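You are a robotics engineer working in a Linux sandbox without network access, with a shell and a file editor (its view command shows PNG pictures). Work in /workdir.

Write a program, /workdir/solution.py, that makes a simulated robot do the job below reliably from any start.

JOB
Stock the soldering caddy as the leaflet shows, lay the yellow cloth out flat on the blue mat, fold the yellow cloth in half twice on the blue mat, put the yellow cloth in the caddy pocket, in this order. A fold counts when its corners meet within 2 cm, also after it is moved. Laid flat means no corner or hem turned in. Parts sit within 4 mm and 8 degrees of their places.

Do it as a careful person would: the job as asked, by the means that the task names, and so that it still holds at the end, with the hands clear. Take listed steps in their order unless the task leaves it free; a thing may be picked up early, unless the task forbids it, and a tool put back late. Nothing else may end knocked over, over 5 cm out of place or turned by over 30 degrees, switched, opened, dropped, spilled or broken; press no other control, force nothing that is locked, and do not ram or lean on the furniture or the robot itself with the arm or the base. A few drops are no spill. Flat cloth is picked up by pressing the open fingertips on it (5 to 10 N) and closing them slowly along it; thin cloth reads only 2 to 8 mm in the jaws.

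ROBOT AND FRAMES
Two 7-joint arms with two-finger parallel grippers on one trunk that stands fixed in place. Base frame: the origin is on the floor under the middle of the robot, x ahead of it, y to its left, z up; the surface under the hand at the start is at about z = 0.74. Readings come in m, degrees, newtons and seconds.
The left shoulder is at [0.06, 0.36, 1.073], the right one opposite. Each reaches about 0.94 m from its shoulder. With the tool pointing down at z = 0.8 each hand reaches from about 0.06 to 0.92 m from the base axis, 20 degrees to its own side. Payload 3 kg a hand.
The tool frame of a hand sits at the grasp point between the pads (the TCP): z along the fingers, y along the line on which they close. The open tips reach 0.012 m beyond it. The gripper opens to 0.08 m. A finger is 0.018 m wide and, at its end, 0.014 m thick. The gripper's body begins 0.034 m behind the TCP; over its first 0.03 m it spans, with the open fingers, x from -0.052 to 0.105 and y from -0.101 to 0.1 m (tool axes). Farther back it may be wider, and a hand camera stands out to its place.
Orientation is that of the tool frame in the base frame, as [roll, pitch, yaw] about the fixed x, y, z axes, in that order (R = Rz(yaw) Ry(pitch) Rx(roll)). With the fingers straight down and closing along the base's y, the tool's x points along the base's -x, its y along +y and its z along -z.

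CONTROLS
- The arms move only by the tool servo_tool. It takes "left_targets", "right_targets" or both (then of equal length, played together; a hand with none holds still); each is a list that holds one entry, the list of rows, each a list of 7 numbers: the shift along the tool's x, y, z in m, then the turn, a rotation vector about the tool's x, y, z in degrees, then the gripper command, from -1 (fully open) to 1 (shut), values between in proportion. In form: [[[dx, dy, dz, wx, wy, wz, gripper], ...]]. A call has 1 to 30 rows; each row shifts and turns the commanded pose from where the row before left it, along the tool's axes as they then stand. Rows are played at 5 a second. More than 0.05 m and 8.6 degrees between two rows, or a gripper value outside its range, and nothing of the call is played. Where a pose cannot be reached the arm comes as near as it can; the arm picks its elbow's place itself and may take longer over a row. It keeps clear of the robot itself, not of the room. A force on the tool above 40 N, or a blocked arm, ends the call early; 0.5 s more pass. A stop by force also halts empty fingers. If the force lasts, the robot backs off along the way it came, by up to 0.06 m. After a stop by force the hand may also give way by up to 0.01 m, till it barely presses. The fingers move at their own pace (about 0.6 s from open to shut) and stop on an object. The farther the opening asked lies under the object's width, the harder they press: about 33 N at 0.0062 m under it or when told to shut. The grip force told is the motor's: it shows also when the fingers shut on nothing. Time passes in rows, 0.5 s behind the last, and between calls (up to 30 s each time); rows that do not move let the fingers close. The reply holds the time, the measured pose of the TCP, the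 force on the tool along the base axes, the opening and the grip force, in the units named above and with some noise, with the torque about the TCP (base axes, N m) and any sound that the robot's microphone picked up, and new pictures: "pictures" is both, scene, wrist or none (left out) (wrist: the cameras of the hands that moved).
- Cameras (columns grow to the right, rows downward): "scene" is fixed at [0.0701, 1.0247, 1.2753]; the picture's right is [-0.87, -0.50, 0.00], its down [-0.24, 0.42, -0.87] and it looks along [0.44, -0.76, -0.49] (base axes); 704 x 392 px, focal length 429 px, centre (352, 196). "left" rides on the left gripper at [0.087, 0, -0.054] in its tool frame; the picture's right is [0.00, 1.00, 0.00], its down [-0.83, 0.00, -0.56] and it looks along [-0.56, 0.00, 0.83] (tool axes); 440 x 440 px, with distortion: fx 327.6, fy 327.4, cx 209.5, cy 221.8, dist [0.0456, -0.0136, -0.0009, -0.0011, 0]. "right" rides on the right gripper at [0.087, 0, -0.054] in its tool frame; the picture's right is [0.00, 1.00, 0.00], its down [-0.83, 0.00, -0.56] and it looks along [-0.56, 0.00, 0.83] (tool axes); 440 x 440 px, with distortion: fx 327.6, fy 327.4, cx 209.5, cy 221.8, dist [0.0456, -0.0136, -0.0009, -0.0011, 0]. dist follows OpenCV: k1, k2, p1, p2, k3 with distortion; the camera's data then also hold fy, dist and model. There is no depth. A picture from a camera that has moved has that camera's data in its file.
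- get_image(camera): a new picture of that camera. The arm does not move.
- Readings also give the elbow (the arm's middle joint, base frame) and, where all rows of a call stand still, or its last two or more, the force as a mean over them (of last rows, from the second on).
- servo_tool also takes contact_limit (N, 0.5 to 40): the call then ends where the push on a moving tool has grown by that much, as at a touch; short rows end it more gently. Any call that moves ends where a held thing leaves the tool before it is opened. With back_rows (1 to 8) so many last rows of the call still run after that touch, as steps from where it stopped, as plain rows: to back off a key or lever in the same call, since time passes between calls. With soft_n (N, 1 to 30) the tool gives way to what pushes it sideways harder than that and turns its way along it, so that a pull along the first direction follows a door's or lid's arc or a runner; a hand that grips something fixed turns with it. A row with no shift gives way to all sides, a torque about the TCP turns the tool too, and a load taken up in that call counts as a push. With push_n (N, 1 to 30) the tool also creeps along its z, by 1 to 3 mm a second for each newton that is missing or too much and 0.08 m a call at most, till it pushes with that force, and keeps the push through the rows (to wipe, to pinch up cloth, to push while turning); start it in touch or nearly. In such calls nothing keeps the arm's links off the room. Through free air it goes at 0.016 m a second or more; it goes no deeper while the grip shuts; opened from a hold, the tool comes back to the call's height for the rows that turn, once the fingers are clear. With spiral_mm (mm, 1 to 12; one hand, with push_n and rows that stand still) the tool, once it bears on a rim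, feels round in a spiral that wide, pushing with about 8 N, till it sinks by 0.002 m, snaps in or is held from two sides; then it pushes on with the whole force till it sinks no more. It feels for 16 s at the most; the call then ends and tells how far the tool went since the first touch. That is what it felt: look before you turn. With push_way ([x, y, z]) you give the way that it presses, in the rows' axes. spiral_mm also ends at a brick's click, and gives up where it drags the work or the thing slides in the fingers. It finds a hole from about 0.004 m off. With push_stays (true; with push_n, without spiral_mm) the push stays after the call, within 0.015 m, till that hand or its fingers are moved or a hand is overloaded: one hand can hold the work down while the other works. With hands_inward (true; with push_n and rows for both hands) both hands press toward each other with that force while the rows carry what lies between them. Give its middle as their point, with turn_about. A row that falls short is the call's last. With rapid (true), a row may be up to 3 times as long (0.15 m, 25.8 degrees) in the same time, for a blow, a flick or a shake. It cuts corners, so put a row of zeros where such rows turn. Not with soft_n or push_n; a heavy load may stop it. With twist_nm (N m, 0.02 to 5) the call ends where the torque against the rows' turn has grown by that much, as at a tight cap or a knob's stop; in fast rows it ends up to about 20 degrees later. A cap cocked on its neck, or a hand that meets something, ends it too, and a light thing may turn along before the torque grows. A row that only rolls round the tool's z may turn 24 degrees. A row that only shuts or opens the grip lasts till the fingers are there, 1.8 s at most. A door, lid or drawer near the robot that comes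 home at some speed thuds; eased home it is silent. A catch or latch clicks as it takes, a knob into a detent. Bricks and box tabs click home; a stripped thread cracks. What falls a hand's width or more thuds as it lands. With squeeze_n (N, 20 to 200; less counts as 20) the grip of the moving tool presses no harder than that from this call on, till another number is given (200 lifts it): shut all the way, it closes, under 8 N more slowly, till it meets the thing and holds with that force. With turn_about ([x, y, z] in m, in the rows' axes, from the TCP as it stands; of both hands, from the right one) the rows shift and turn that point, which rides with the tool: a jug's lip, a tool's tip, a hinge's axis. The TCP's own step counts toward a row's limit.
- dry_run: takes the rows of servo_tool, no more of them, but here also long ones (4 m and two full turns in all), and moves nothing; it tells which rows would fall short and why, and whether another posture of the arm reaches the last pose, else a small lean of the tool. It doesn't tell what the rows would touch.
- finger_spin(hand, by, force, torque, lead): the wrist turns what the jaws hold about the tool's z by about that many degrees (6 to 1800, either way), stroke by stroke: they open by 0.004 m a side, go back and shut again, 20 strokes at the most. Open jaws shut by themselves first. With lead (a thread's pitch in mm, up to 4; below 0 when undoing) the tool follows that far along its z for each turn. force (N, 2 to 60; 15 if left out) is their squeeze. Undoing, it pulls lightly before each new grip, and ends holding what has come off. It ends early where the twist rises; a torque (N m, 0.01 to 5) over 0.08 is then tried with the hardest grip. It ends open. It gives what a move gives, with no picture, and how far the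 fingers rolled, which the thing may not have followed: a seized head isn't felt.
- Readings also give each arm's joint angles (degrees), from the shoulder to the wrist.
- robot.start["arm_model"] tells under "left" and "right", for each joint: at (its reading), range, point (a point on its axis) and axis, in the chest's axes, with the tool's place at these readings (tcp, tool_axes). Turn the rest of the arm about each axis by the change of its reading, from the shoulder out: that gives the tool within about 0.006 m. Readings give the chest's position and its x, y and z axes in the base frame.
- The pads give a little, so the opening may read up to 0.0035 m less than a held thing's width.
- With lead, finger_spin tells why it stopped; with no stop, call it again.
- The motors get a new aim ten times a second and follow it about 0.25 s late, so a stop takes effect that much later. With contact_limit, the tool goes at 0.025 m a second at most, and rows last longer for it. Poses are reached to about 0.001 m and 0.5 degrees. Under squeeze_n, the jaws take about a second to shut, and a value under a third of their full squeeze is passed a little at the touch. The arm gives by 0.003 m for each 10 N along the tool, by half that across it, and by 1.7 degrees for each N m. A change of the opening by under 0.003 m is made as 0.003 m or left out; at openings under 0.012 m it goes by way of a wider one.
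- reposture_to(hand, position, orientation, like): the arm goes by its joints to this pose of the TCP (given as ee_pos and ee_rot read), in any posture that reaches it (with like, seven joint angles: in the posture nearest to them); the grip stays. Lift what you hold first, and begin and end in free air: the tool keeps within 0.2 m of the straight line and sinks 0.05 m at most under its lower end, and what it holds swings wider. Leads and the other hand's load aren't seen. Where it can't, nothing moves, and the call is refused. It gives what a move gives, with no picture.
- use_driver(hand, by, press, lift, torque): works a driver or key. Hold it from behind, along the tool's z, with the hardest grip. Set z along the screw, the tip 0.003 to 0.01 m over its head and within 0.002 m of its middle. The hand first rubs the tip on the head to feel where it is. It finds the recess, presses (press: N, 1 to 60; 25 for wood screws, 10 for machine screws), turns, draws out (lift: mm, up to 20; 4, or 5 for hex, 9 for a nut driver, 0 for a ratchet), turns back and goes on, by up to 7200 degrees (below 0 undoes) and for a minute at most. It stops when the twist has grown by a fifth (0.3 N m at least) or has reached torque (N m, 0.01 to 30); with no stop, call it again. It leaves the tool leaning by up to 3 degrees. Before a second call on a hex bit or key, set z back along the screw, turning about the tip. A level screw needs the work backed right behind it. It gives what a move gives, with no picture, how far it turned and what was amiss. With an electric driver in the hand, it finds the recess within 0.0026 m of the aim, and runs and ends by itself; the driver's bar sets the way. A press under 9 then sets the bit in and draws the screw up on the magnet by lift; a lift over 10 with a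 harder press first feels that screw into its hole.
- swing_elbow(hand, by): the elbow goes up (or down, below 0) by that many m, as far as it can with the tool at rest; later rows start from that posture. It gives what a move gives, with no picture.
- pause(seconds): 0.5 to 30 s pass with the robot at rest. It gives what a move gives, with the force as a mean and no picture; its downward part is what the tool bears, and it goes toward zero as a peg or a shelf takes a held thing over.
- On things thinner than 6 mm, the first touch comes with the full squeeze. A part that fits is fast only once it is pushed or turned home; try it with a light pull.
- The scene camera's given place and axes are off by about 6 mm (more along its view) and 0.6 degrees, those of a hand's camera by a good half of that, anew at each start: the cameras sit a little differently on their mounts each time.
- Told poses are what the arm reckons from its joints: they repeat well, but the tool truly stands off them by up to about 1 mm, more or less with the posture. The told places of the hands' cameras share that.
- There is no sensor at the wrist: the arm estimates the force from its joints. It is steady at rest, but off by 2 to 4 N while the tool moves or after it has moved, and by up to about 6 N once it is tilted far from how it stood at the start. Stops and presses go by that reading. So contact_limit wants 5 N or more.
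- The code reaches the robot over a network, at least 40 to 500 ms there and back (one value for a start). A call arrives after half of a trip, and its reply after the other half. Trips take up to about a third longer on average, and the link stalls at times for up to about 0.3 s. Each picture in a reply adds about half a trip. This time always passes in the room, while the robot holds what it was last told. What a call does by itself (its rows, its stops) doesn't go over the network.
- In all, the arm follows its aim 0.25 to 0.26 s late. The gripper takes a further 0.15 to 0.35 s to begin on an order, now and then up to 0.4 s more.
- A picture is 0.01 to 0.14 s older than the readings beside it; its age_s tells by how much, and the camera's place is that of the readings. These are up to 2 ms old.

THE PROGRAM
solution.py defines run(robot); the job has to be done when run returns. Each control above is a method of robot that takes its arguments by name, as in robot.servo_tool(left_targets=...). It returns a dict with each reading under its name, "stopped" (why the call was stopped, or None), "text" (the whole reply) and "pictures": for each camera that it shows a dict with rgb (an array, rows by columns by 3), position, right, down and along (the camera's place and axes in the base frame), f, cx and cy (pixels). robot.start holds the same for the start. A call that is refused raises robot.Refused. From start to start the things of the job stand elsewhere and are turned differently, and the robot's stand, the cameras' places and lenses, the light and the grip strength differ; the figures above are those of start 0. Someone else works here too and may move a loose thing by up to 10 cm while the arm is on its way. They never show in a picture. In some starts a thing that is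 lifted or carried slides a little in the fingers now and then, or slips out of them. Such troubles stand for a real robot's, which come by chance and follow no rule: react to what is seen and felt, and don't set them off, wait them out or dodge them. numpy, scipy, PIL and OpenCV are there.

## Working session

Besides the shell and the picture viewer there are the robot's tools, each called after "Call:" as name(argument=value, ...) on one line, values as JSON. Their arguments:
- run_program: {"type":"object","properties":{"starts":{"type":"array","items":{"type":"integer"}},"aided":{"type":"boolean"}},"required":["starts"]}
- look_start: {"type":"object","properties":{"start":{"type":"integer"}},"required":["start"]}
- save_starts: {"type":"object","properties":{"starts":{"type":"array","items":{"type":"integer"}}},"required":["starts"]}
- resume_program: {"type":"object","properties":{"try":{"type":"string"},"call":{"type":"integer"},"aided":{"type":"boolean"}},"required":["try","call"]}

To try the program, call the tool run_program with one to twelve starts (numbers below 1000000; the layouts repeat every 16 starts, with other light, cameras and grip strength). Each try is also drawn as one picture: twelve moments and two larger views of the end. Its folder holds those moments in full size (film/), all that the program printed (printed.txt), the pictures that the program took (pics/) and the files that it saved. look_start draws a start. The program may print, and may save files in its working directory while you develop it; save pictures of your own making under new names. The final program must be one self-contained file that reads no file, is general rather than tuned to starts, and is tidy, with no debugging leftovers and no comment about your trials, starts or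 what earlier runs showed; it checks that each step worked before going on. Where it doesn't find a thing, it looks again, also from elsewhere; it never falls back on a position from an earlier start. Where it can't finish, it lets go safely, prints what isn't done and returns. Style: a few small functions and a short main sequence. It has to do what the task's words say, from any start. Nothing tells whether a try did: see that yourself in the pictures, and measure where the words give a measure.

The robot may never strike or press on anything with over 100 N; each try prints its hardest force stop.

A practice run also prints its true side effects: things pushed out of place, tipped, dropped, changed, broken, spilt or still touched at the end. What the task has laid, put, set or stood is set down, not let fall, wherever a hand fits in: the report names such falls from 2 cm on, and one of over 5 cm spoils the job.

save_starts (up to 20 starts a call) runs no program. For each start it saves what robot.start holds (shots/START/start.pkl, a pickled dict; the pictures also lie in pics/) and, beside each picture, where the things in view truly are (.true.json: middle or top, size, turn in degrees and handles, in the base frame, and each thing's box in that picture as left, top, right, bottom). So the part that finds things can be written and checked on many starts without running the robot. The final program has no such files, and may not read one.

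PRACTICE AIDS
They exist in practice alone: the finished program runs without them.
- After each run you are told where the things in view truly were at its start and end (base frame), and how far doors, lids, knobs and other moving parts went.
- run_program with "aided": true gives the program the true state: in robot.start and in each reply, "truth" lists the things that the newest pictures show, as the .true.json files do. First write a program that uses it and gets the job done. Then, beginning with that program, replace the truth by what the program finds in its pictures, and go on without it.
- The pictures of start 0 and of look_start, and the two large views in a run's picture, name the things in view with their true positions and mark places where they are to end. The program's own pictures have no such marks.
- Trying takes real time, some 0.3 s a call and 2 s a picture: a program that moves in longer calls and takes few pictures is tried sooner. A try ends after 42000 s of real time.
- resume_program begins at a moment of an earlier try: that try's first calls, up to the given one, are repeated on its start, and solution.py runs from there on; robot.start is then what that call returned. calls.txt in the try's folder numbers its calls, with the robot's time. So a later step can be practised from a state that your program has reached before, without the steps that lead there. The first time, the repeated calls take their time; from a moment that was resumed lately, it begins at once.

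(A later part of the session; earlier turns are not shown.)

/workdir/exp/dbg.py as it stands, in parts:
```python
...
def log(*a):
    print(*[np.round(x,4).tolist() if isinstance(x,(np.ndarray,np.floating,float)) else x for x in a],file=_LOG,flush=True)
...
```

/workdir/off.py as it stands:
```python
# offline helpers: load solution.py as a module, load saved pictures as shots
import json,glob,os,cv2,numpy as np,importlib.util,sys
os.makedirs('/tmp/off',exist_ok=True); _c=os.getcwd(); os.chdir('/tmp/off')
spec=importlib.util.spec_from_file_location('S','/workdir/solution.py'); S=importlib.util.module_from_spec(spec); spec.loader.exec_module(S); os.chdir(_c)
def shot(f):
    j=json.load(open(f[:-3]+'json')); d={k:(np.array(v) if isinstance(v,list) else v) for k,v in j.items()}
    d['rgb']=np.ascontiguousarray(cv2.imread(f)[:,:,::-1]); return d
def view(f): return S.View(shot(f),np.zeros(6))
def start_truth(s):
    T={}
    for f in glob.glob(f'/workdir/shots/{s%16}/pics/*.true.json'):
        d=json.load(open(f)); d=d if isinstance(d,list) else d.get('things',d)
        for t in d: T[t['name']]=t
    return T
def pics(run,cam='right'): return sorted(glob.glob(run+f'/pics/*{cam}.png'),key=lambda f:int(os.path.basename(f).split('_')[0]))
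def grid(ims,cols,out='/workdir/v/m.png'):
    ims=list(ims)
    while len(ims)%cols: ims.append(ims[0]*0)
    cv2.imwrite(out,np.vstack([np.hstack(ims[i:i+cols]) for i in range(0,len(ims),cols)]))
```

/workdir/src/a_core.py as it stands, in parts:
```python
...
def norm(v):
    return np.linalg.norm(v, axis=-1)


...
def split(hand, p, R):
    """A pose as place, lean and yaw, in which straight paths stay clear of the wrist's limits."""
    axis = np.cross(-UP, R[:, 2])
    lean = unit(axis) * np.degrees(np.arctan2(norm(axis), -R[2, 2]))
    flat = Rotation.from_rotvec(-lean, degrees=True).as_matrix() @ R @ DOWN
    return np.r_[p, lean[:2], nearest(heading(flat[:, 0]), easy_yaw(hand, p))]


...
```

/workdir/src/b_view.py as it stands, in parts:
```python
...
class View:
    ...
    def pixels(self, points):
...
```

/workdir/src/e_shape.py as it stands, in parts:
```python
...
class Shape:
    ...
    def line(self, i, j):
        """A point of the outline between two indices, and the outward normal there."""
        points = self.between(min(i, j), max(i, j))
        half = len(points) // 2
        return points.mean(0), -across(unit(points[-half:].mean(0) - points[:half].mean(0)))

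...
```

View /workdir/v/m.png

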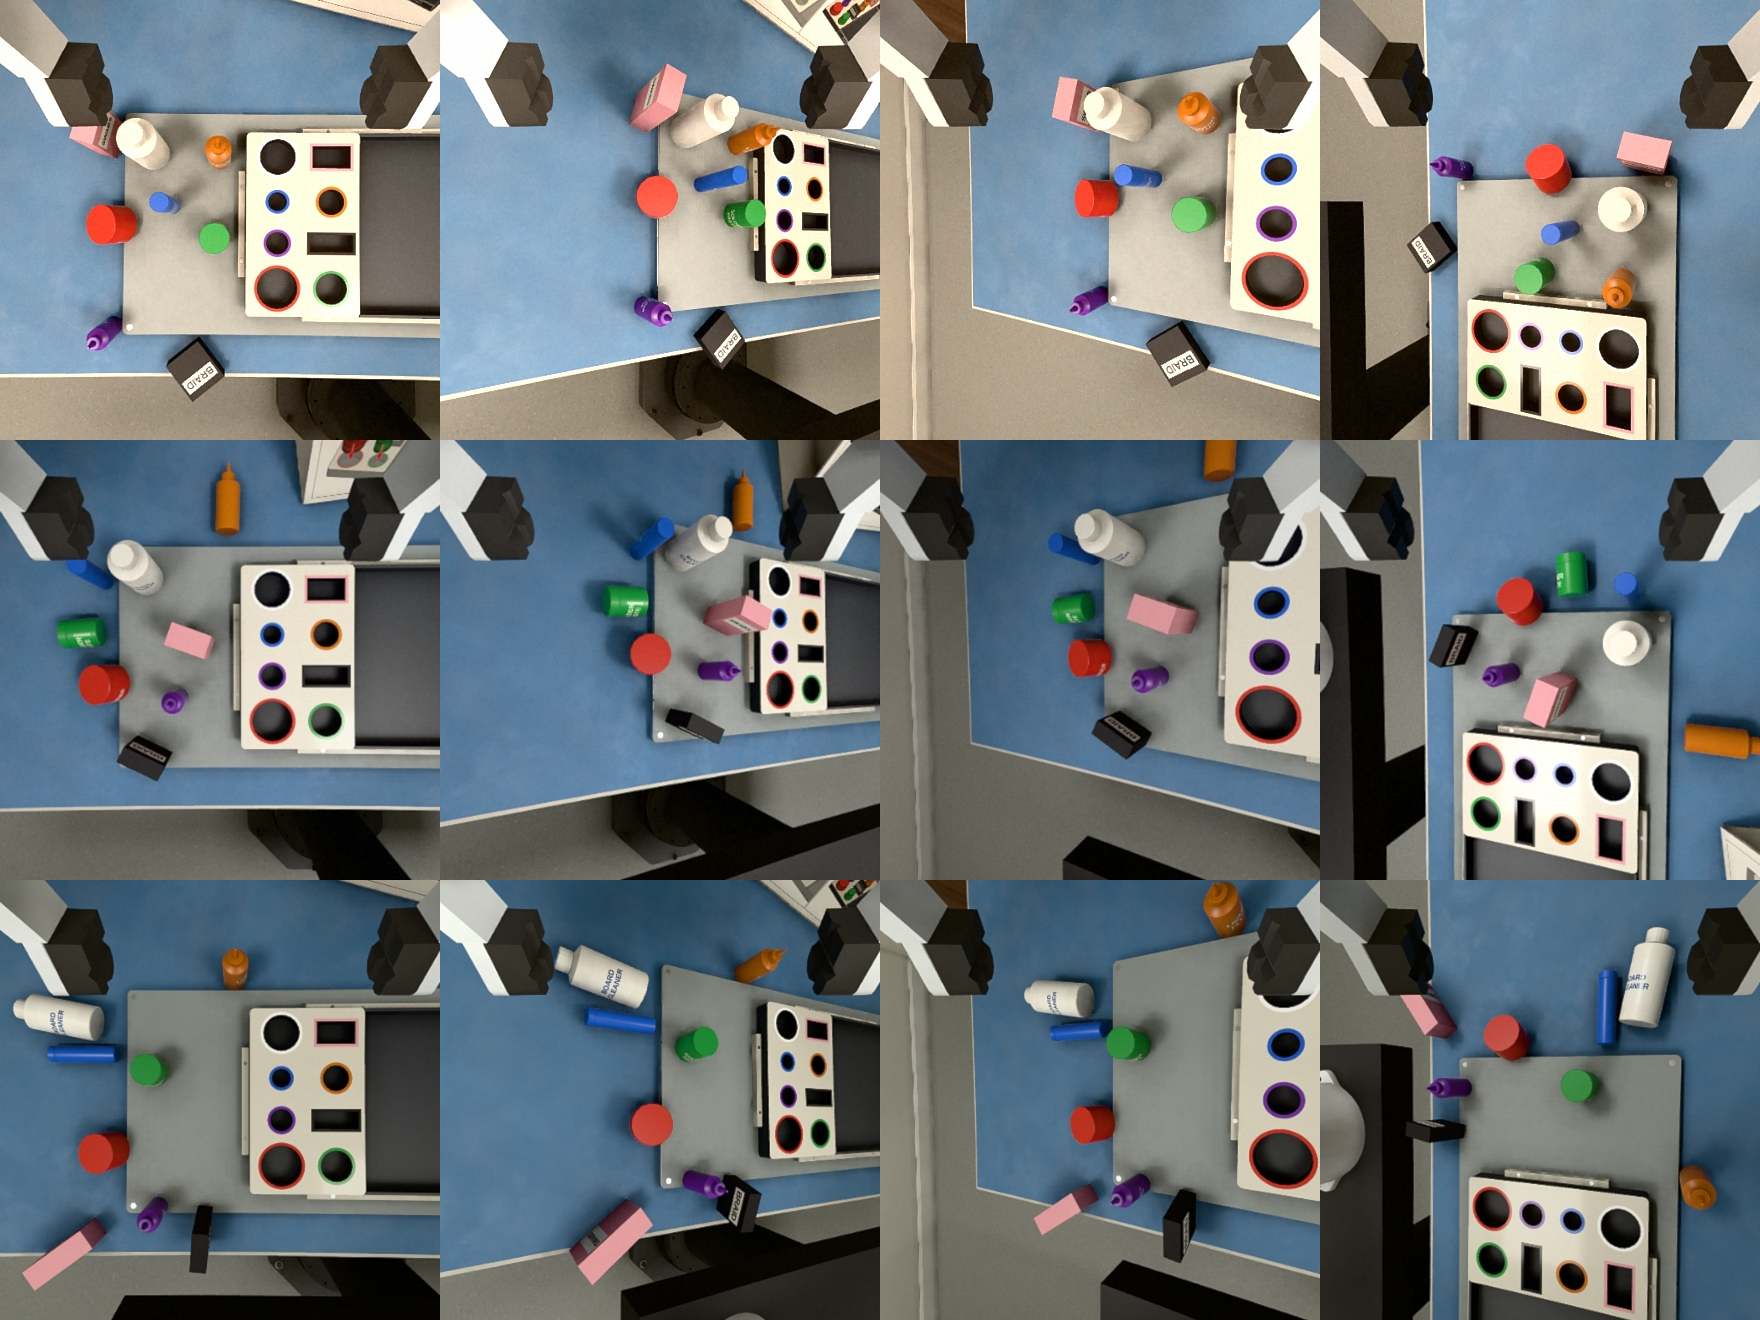

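View /workdir/v/m2.png

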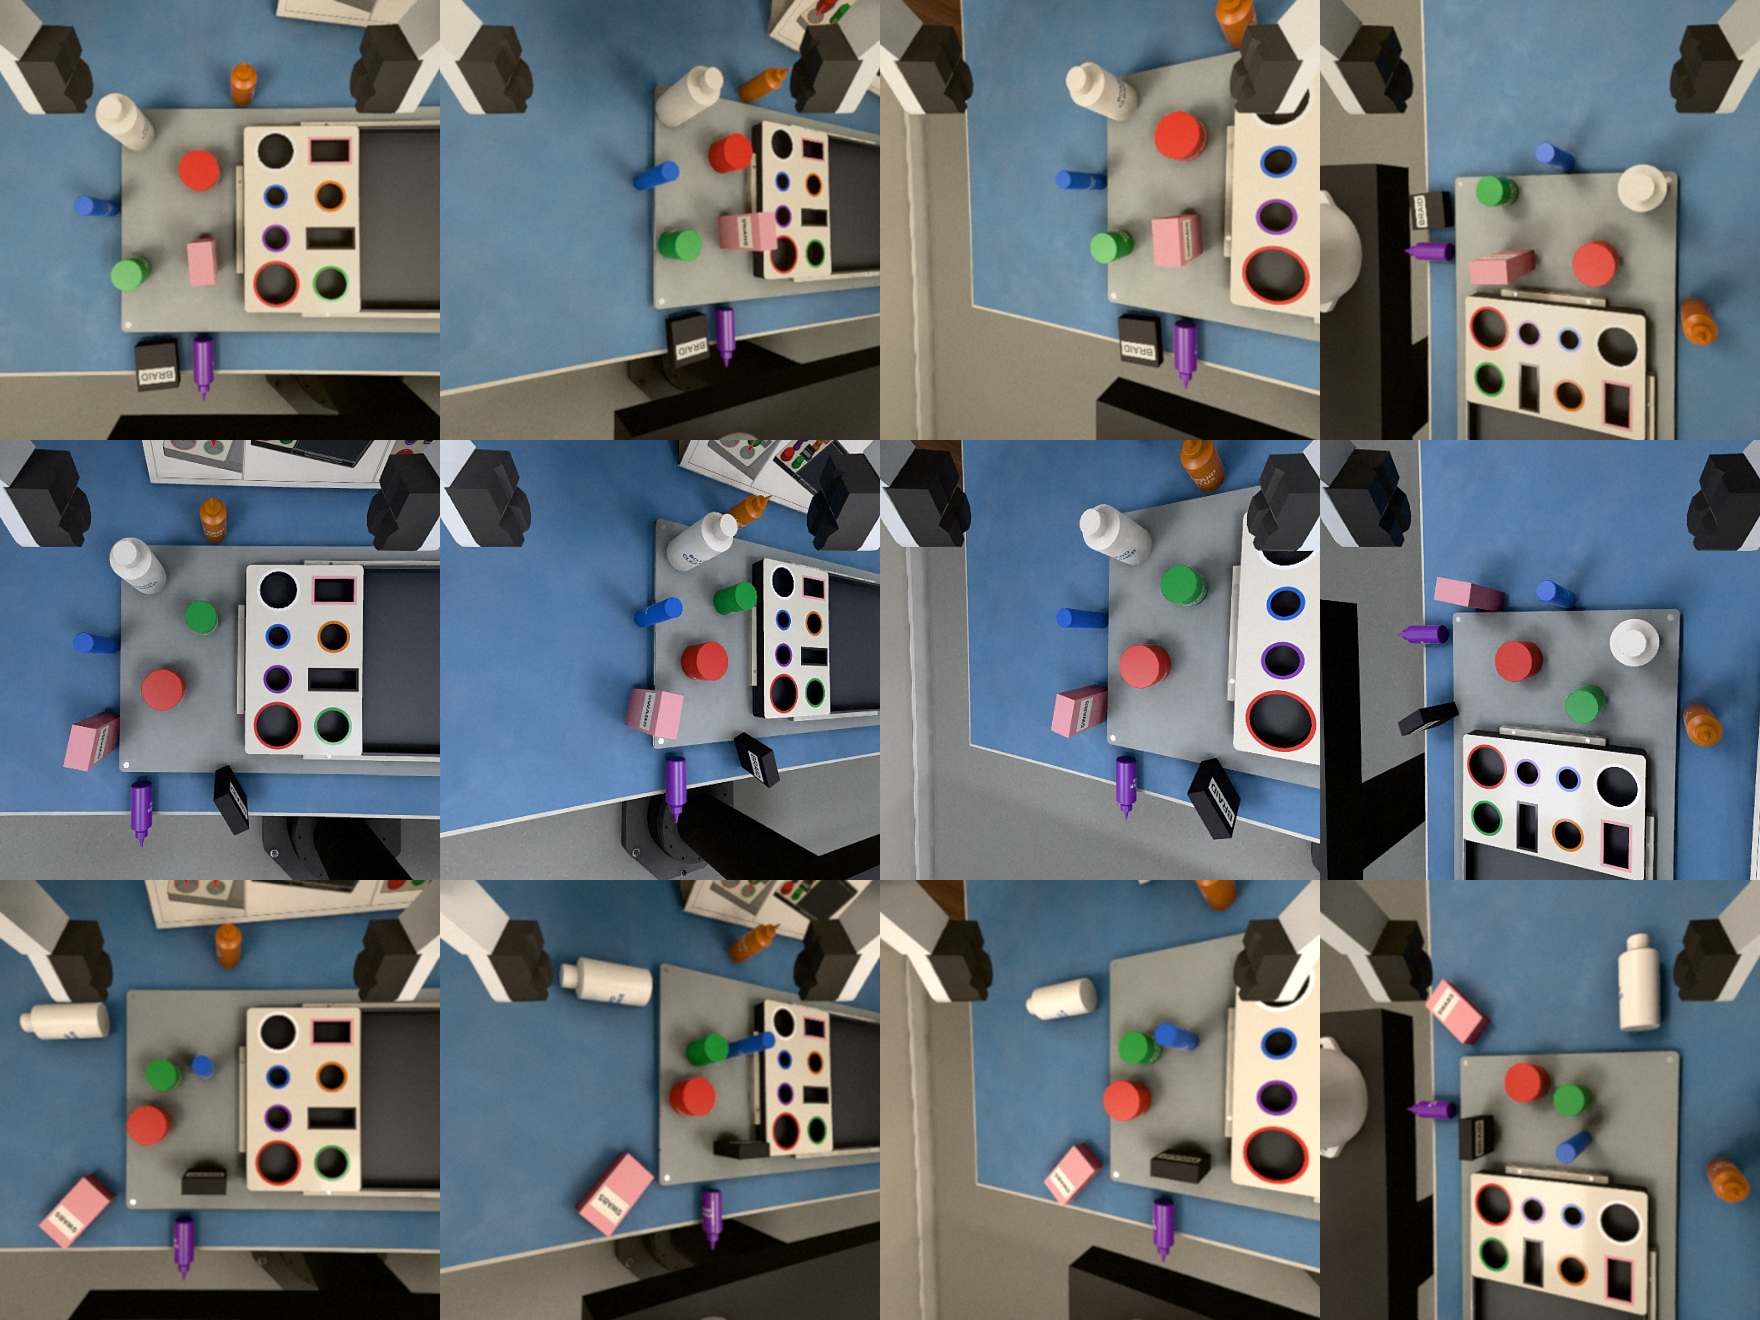

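```bash
cd /workdir
cat > t_caddy0.py <<'E'
from off import *
def rect(v,c,z,half,res):
    g=np.mgrid[half[0]:-half[0]:-res, half[1]:-half[1]:-res].transpose(1,2,0)+c
    px=v.pixels(np.dstack([g,np.full(g.shape[:2],z)])).astype(np.float32)
    return cv2.remap(v.rgb[:,:,::-1],px[...,0],px[...,1],cv2.INTER_CUBIC)
if __name__=='__main__':
    b=np.array([.585,.17])
    ims=[rect(view(f'runs/002_start0/pics/{n}_left.png'),b+[0,.04],.772,(.14,.1),.00028) for n in ('011','012')]
    grid(ims,2)
E
python3 t_caddy0.py; cat runs/002_start0/pics/011_left.json; cat exp/e3.py
```

```text
{"position": [0.516, 0.2003, 1.0434], "right": [0.0033, 1.0, 0.0001], "down": [1.0, -0.0033, 0.0067], "along": [0.0067, 0.0001, -1.0], "f": 327.6, "cx": 209.5, "cy": 221.8, "fy": 327.4, "dist": [0.0456, -0.0136, -0.0009, -0.0011, 0], "model": "radial", "age_s": 0.051}def dry(rig,hand,ways):
    p,R=rig.pose(hand); rows=[]
    for q,S in ways:
        rows.append([float(v) for v in (*R.T@(np.array(q)-p),*Rotation.from_matrix(R.T@S).as_rotvec(degrees=True),-1)]); p,R=np.array(q),S
    t=_time.time(); r=rig.robot.dry_run(**{hand+'_targets':[rows]})
    return r['text']+' [%.1f]'%(_time.time()-t)
def run(robot):
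    rig=Rig(robot)
    rig.move(left=([.45,.5,1.05],tool(0)),right=([.45,-.5,1.05],tool(0)))
    for hand,s in (('right',-1),):
        for x in (.2,.23,.26,.29,.32):
            for yaw,pitch in ((0,0),(90,0),(-90,0),(180,0),(0,30),(0,-20)):
                log(hand,x,yaw,pitch,dry(rig,hand,[([.45,s*.36,.9],tool(yaw/2,pitch)),([x,s*.36,.9],tool(yaw,pitch)),([x,s*.36,.755],tool(yaw,pitch))]))
    for r in (.76,.79,.82,.85):
        for yaw,pitch in ((0,0),(-37,-15),(90,0)):
            q=np.array([.06,.36,.755])+r*np.array([.8,-.6,0])
            log('left',r,yaw,pitch,dry(rig,'left',[([.5,.1,.9],tool(yaw,pitch)),(q+[0,0,.1],tool(yaw,pitch)),(q,tool(yaw,pitch))]))
    log(rig.now['text'])
    rig.move(left=look_at(np.array([.52,.27,1.06]),[.52,0,1.06],[0,0,1]),right=([.52,0,1.0],tool(0)),pictures='wrist'); say(rig,'a'); say(rig,'a','left')
    rig.move(right=([.52,0,1.0],tool(-90))); robot.get_image(camera='left')
    rig.grip(0.03,['right']); robot.get_image(camera='left'); robot.get_image(camera='right')
    rig.move(right=([.52,0,1.0],tool(90))); robot.get_image(camera='left')
    rig.grip(0.0,['right']); robot.get_image(camera='left'); robot.get_image(camera='right')
```

View /workdir/v/m.png

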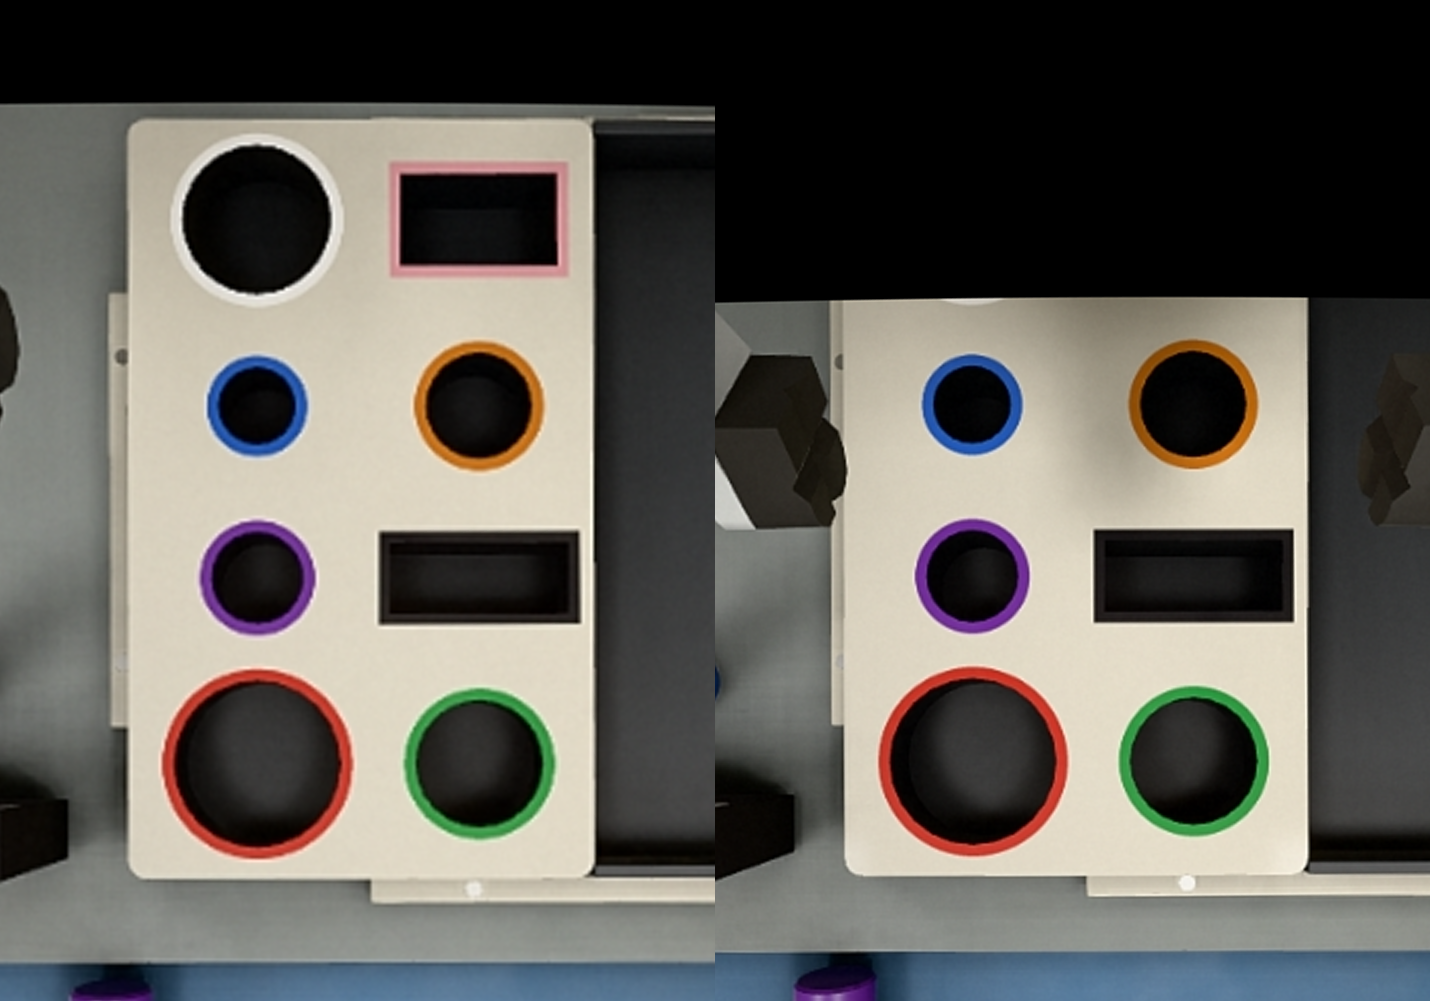

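```bash
cd /workdir && cat > t_zoom.py <<'E'
from t_caddy0 import *
ims=[]
for run,pic,name in (('004_start4','001','cleaner bottle'),('004_start4','002','cleaner bottle'),('004_start4','002','solder tube'),('004_start4','005','solder tube'),('004_start3','001','flux bottle'),('004_start3','005','flux bottle'),('002_start0','011','solder mask bottle'),('004_start11','005','solder mask bottle'),('004_start3','002','solder paste jar'),('004_start3','005','solder paste jar'),('004_start1','001','braid box'),('004_start15','002','swab box')):
    t=start_truth(int(run.split('start')[1]))[name]; v=view(f'runs/{run}/pics/{pic}_left.png')
    im=rect(v,np.array(t['centre'][:2]),t['centre'][2],(.06,.06),.00025)[:480,:480].copy()
    for k in range(0,480,40): cv2.line(im,(k,0),(k,6),(0,255,255)); cv2.line(im,(0,k),(6,k),(0,255,255))
    ims.append(im)
grid(ims,4)
E
python3 t_zoom.py
```

```text
(no output)
```

View /workdir/v/m.png

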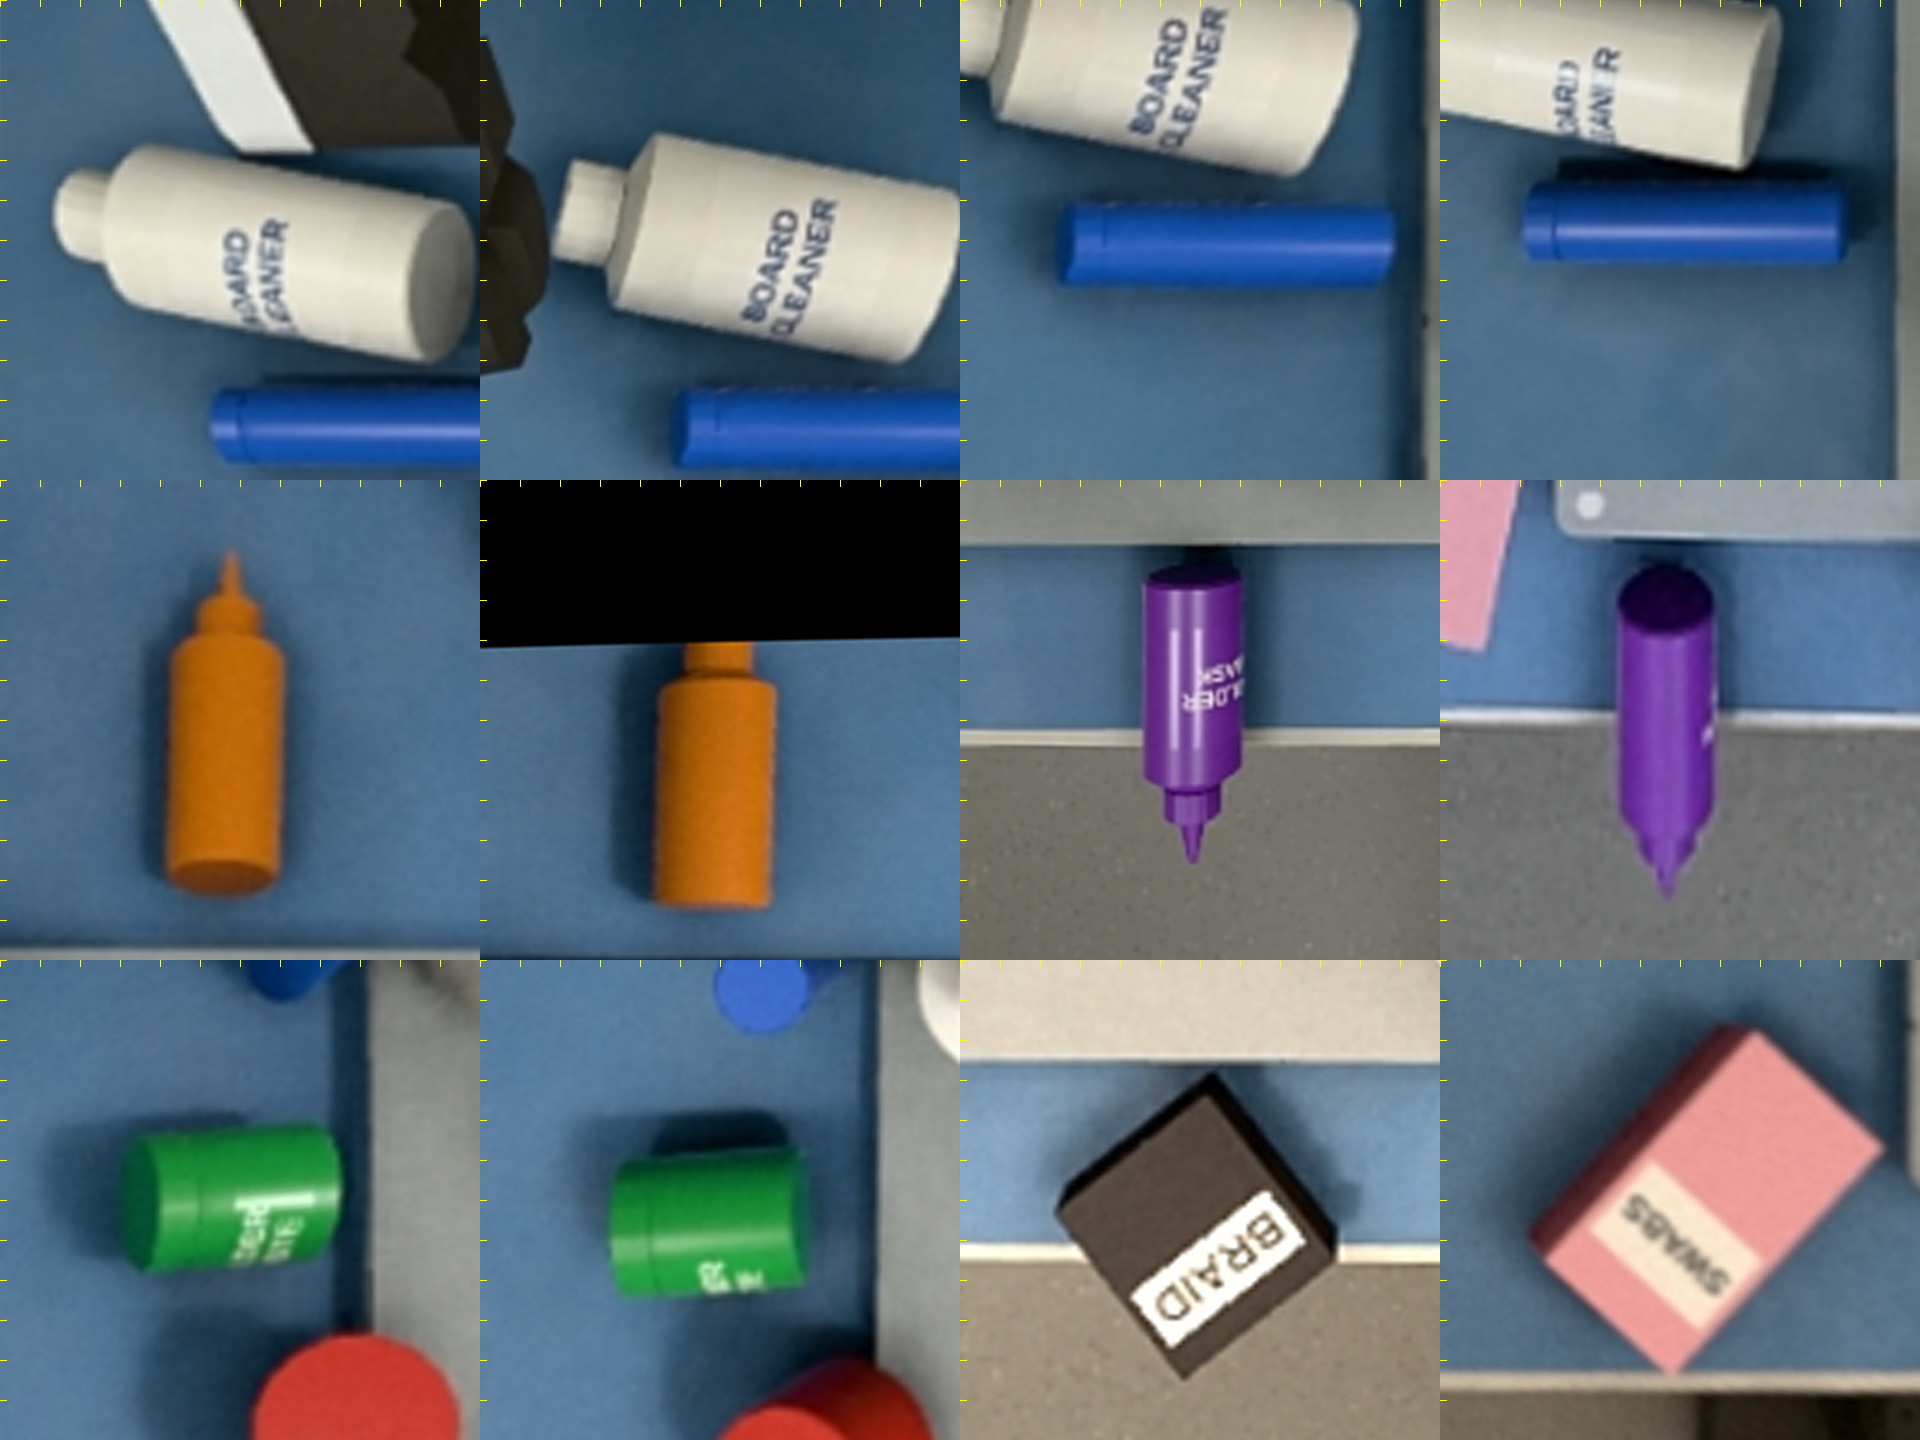

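```bash
cd /workdir && cat > t_col.py <<'E'
from off import *
names=['swab box','cleaner bottle','flux bottle','solder tube','braid box','solder mask bottle','solder paste jar','tip tinner pot']
def med(v,pts):
    px=v.pixels(pts).round().astype(int); ok=((px>=0)&(px<440)).all(1); px=px[ok]
    return v.rgb[px[:,1],px[:,0]].astype(float)
for run in ['002_start0']+[f'004_start{r}' for r in (1,3,4,8,11,15)]:
    s=int(run.split('start')[1]); T=start_truth(s); b=np.array(T['caddy board']['centre'])
    fs=[f for f in pics('runs/'+run,'left') if '000_' not in f]
    print(run)
    for f in fs:
        v=view(f); cream=np.median(med(v,np.array([[b[0]+x,b[1]+.035,.772] for x in np.arange(-.09,.09,.005)])),0)
        board=np.median(med(v,np.array([[b[0]+x,b[1]+y,.75] for x in np.arange(-.12,.12,.01) for y in np.arange(.12,.24,.01)])),0)
        mat=np.median(med(v,np.array([[b[0]+x,b[1]+y,.74] for x in np.arange(-.12,.12,.01) for y in np.arange(.26,.34,.01)])),0)
        print('  cream',cream,'board',(board/cream).round(2),'mat',(mat/cream).round(2),end='')
        if f==fs[0]: w=cream
        print()
    for n in names:
        t=T[n]; px=[]
        for f in fs:
            v=view(f); r=min(t['size'])/2*.75
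            g=np.random.randn(300,3); g=g/np.linalg.norm(g,axis=1)[:,None]*r
            px.append(med(v,np.array(t['centre'])+g)/w)
        px=np.vstack(px); L=px.sum(1); o=np.argsort(L)
        print('   ',n.ljust(20),*[np.median(px[o[int(len(o)*a):int(len(o)*(a+.15))]],0).round(2) for a in (.05,.4,.75)])
E
python3 t_col.py 2>/dev/null
```

```text
002_start0
  cream [221.5 213.5 194.5] board [0.44 0.46 0.5 ] mat [nan nan nan]
  cream [225. 218. 198.] board [0.42 0.45 0.47] mat [nan nan nan]
  cream [235. 227. 206.] board [0.53 0.56 0.58] mat [0.34 0.49 0.68]
    swab box             [1.02 0.74 0.82] [1.02 0.74 0.83] [1.03 0.75 0.84]
    cleaner bottle       [0.78 0.79 0.8 ] [0.86 0.87 0.88] [0.98 0.99 1.01]
    flux bottle          [0.67 0.37 0.04] [0.74 0.41 0.04] [0.85 0.51 0.21]
    solder tube          [0.07 0.24 0.57] [0.07 0.27 0.64] [0.23 0.46 0.99]
    braid box            [0.19 0.18 0.19] [0.19 0.19 0.2 ] [0.2  0.19 0.2 ]
    solder mask bottle   [0.41 0.14 0.64] [0.54 0.32 0.78] [0.74 0.59 0.99]
    solder paste jar     [0.04 0.35 0.12] [0.16 0.49 0.24] [0.17 0.67 0.3 ]
    tip tinner pot       [0.68 0.21 0.16] [0.89 0.26 0.21] [0.9  0.28 0.23]
004_start1
  cream [255. 255. 227.] board [0.74 0.71 0.71] mat [0.51 0.62 0.81]
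  cream [255. 249. 212.] board [0.76 0.71 0.79] mat [0.51 0.64 0.88]
  cream [255. 255. 224.] board [0.75 0.71 0.71] mat [0.51 0.62 0.81]
  cream [255. 252. 224.] board [0.74 0.72 0.73] mat [0.51 0.63 0.82]
    swab box             [0.45 0.32 0.33] [0.8  0.63 0.65] [1.   0.74 0.81]
    cleaner bottle       [0.77 0.69 0.67] [0.99 0.91 0.89] [1.   1.   1.02]
    flux bottle          [0.67 0.34 0.03] [0.8  0.42 0.05] [0.96 0.52 0.19]
    solder tube          [0.16 0.27 0.56] [0.24 0.34 0.7 ] [0.34 0.52 1.02]
    braid box            [0.31 0.26 0.25] [0.33 0.28 0.27] [0.35 0.3  0.29]
    solder mask bottle   [0.25 0.08 0.4 ] [0.36 0.13 0.52] [0.51 0.32 0.67]
    solder paste jar     [0.12 0.4  0.14] [0.36 0.77 0.4 ] [0.47 0.82 0.5 ]
    tip tinner pot       [0.73 0.14 0.07] [1.   0.28 0.22] [1.   0.36 0.31]
004_start3
  cream [237. 228. 209.] board [0.58 0.61 0.65] mat [0.32 0.47 0.64]
  cream [234.  226.  205.5] board [0.6  0.61 0.65] mat [0.33 0.49 0.65]
  cream [215. 208. 191.] board [0.59 0.61 0.64] mat [0.33 0.47 0.63]
  cream [253.  247.5 231.5] board [0.59 0.61 0.63] mat [0.33 0.47 0.62]
    swab box             [0.56 0.44 0.44] [0.91 0.66 0.74] [0.99 0.71 0.8 ]
    cleaner bottle       [0.6  0.61 0.62] [0.77 0.78 0.78] [0.97 0.98 1.  ]
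    flux bottle          [0.61 0.34 0.02] [0.76 0.43 0.04] [0.81 0.46 0.05]
    solder tube          [0.03 0.19 0.44] [0.02 0.24 0.56] [0.12 0.31 0.67]
    braid box            [0.04 0.02 0.01] [0.24 0.24 0.25] [0.38 0.37 0.36]
    solder mask bottle   [0.25 0.08 0.38] [0.35 0.13 0.54] [0.48 0.29 0.69]
    solder paste jar     [0.03 0.4  0.2 ] [0.12 0.61 0.27] [0.43 0.77 0.53]
    tip tinner pot       [0.61 0.11 0.05] [0.78 0.18 0.12] [0.85 0.27 0.24]
004_start4
  cream [203.  197.  175.5] board [0.63 0.67 0.71] mat [0.36 0.52 0.74]
  cream [205. 198. 176.] board [0.64 0.69 0.73] mat [0.37 0.54 0.78]
  cream [207. 201. 180.] board [0.63 0.67 0.7 ] mat [0.36 0.5  0.72]
  cream [221.5 212.5 192.5] board [0.57 0.62 0.64] mat [0.34 0.48 0.68]
    swab box             [0.42 0.37 0.44] [1.09 0.79 0.89] [1.11 0.8  0.9 ]
    cleaner bottle       [0.8  0.82 0.88] [1.03 1.04 1.08] [1.12 1.14 1.2 ]
    flux bottle          [0.55 0.29 0.02] [0.69 0.39 0.05] [0.78 0.47 0.21]
    solder tube          [0.06 0.27 0.66] [0.12 0.41 0.93] [0.26 0.5  1.05]
    braid box            [0.03 0.02 0.01] [0.16 0.15 0.16] [0.37 0.37 0.38]
    solder mask bottle   [0.24 0.06 0.38] [0.34 0.11 0.55] [0.46 0.3  0.67]
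    solder paste jar     [0.07 0.5  0.22] [0.21 0.69 0.32] [0.28 0.7  0.38]
    tip tinner pot       [0.92 0.24 0.17] [0.92 0.28 0.23] [0.95 0.4  0.38]
004_start8
  cream [227.  210.5 182. ] board [0.7  0.71 0.74] mat [0.45 0.63 0.84]
  cream [219.  201.  172.5] board [0.69 0.71 0.72] mat [0.44 0.62 0.84]
  cream [236. 219. 190.] board [0.7  0.71 0.73] mat [0.45 0.63 0.82]
  cream [228. 214. 191.] board [0.7  0.71 0.71] mat [0.46 0.63 0.82]
    swab box             [0.58 0.51 0.51] [0.87 0.8  0.82] [1.01 0.77 0.86]
    cleaner bottle       [0.76 0.76 0.75] [0.89 0.87 0.87] [1.02 1.03 1.05]
    flux bottle          [0.62 0.33 0.01] [0.76 0.43 0.06] [0.89 0.55 0.27]
    solder tube          [0.08 0.25 0.55] [0.09 0.3  0.7 ] [0.1  0.35 0.8 ]
    braid box            [0.28 0.26 0.26] [0.3  0.29 0.28] [0.33 0.32 0.32]
    solder mask bottle   [0.44 0.17 0.66] [0.61 0.35 0.86] [0.72 0.52 0.97]
    solder paste jar     [0.11 0.39 0.15] [0.38 0.8  0.47] [0.56 0.91 0.64]
    tip tinner pot       [0.93 0.25 0.18] [0.98 0.3  0.25] [0.98 0.41 0.39]
004_start11
  cream [207.  205.  199.5] board [0.59 0.62 0.65] mat [0.35 0.51 0.72]
  cream [209.5 207.  202. ] board [0.63 0.65 0.7 ] mat [0.38 0.54 0.75]
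  cream [234.  232.  227.5] board [0.58 0.61 0.64] mat [0.34 0.48 0.68]
  cream [236.  233.5 233.5] board [0.58 0.61 0.63] mat [0.34 0.49 0.67]
    swab box             [0.44 0.25 0.33] [0.71 0.5  0.58] [0.83 0.8  0.84]
    cleaner bottle       [0.72 0.73 0.75] [0.86 0.87 0.89] [1.08 1.08 1.11]
    flux bottle          [0.57 0.31 0.03] [0.66 0.37 0.11] [0.84 0.51 0.26]
    solder tube          [0.05 0.24 0.56] [0.05 0.29 0.68] [0.08 0.35 0.8 ]
    braid box            [0.02 0.01 0.03] [0.07 0.07 0.1 ] [0.63 0.64 0.66]
    solder mask bottle   [0.43 0.17 0.68] [0.58 0.34 0.85] [0.67 0.47 0.94]
    solder paste jar     [0.08 0.48 0.22] [0.19 0.66 0.33] [0.35 0.77 0.48]
    tip tinner pot       [0.96 0.31 0.29] [0.96 0.36 0.36] [1.03 0.48 0.49]
004_start15
  cream [228.  208.5 178.5] board [0.57 0.59 0.62] mat [0.34 0.51 0.71]
  cream [221.  200.5 172.5] board [0.59 0.62 0.64] mat [0.37 0.55 0.76]
  cream [255. 240. 207.] board [0.57 0.58 0.61] mat [0.36 0.51 0.7 ]
  cream [241.  222.5 193.5] board [0.56 0.58 0.59] mat [0.36 0.52 0.7 ]
    swab box             [1.03 0.74 0.83] [1.11 0.83 0.93] [1.1  1.1  1.14]
    cleaner bottle       [0.89 0.89 0.9 ] [1.04 1.05 1.08] [1.12 1.15 1.19]
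    flux bottle          [0.51 0.28 0.01] [0.66 0.36 0.04] [0.8  0.47 0.2 ]
    solder tube          [0.08 0.22 0.47] [0.16 0.33 0.73] [0.19 0.4  0.91]
    braid box            [0.08 0.06 0.03] [0.2  0.18 0.17] [0.25 0.24 0.23]
    solder mask bottle   [0.44 0.16 0.66] [0.55 0.29 0.82] [0.64 0.43 0.9 ]
    solder paste jar     [0.05 0.41 0.13] [0.19 0.64 0.28] [0.29 0.71 0.38]
    tip tinner pot       [0.89 0.27 0.22] [0.93 0.33 0.29] [1.01 0.42 0.39]
```

```bash
cd /workdir && cat > t_cls.py <<'E'
from off import *
import sys
SH={'swab':[(1.75,1.22,1.28),(.8,.47,.52)],'cleaner':[(1.65,1.58,1.52),(1.3,1.24,1.17)],'flux':[(1.25,.66,.07),(1.45,.85,.35)],'tube':[(.1,.42,.95),(.4,.76,1.55)],
'braid':[(.38,.35,.34),(.08,.06,.05)],'mask':[(.55,.18,.8),(1.05,.62,1.3)],'jar':[(.15,.85,.33),(.65,1.25,.78)],'pot':[(1.1,.2,.1),(1.6,.58,.5)],
'bg':[(1,1,1),(.62,.63,.62),(.58,.82,1.08),(.22,.42,.62),(.08,.17,.25),(.85,.8,.7),(1.7,1.35,.2)]}
def feat(c):
    c=np.asarray(c,np.float32); s=c.sum(-1)+.15
    return np.stack([(c[...,0]-c[...,2])/s,(2*c[...,1]-c[...,0]-c[...,2])/s*.6,.13*np.log(s)],-1)
def med(v,pts):
    px=v.pixels(pts).round().astype(int); ok=((px>=0)&(px<440)).all(1); px=px[ok]
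    return v.rgb[px[:,1],px[:,0]].astype(float)
pal=np.array([(200,150,255),(255,255,255),(0,140,255),(255,60,0),(0,0,0),(200,0,160),(0,200,0),(0,0,255),(110,110,110)],np.uint8)
ims=[]
for r in (1,3,4,8,11,15):
    run=f'004_start{r}'; T=start_truth(r); b=np.array(T['caddy board']['centre'])
    fs=[f for f in pics('runs/'+run,'left') if '000_' not in f]
    w=np.median(med(view(fs[0]),np.array([[b[0]+x,b[1]+y,.75] for x in np.arange(-.12,.12,.01) for y in np.arange(.12,.24,.01)])),0)
    for f in (fs[0],fs[3]):
        c=feat(cv2.GaussianBlur(view(f).rgb.astype(np.float32),(0,0),.6)/w)
        d=np.array([np.min([np.linalg.norm(c-p,axis=-1) for p in feat(ps)],0) for ps in SH.values()])
        ims.append(pal[d.argmin(0)][::-1,::-1])
grid(ims,4)
E
python3 t_cls.py
```

```text
(no output)
```

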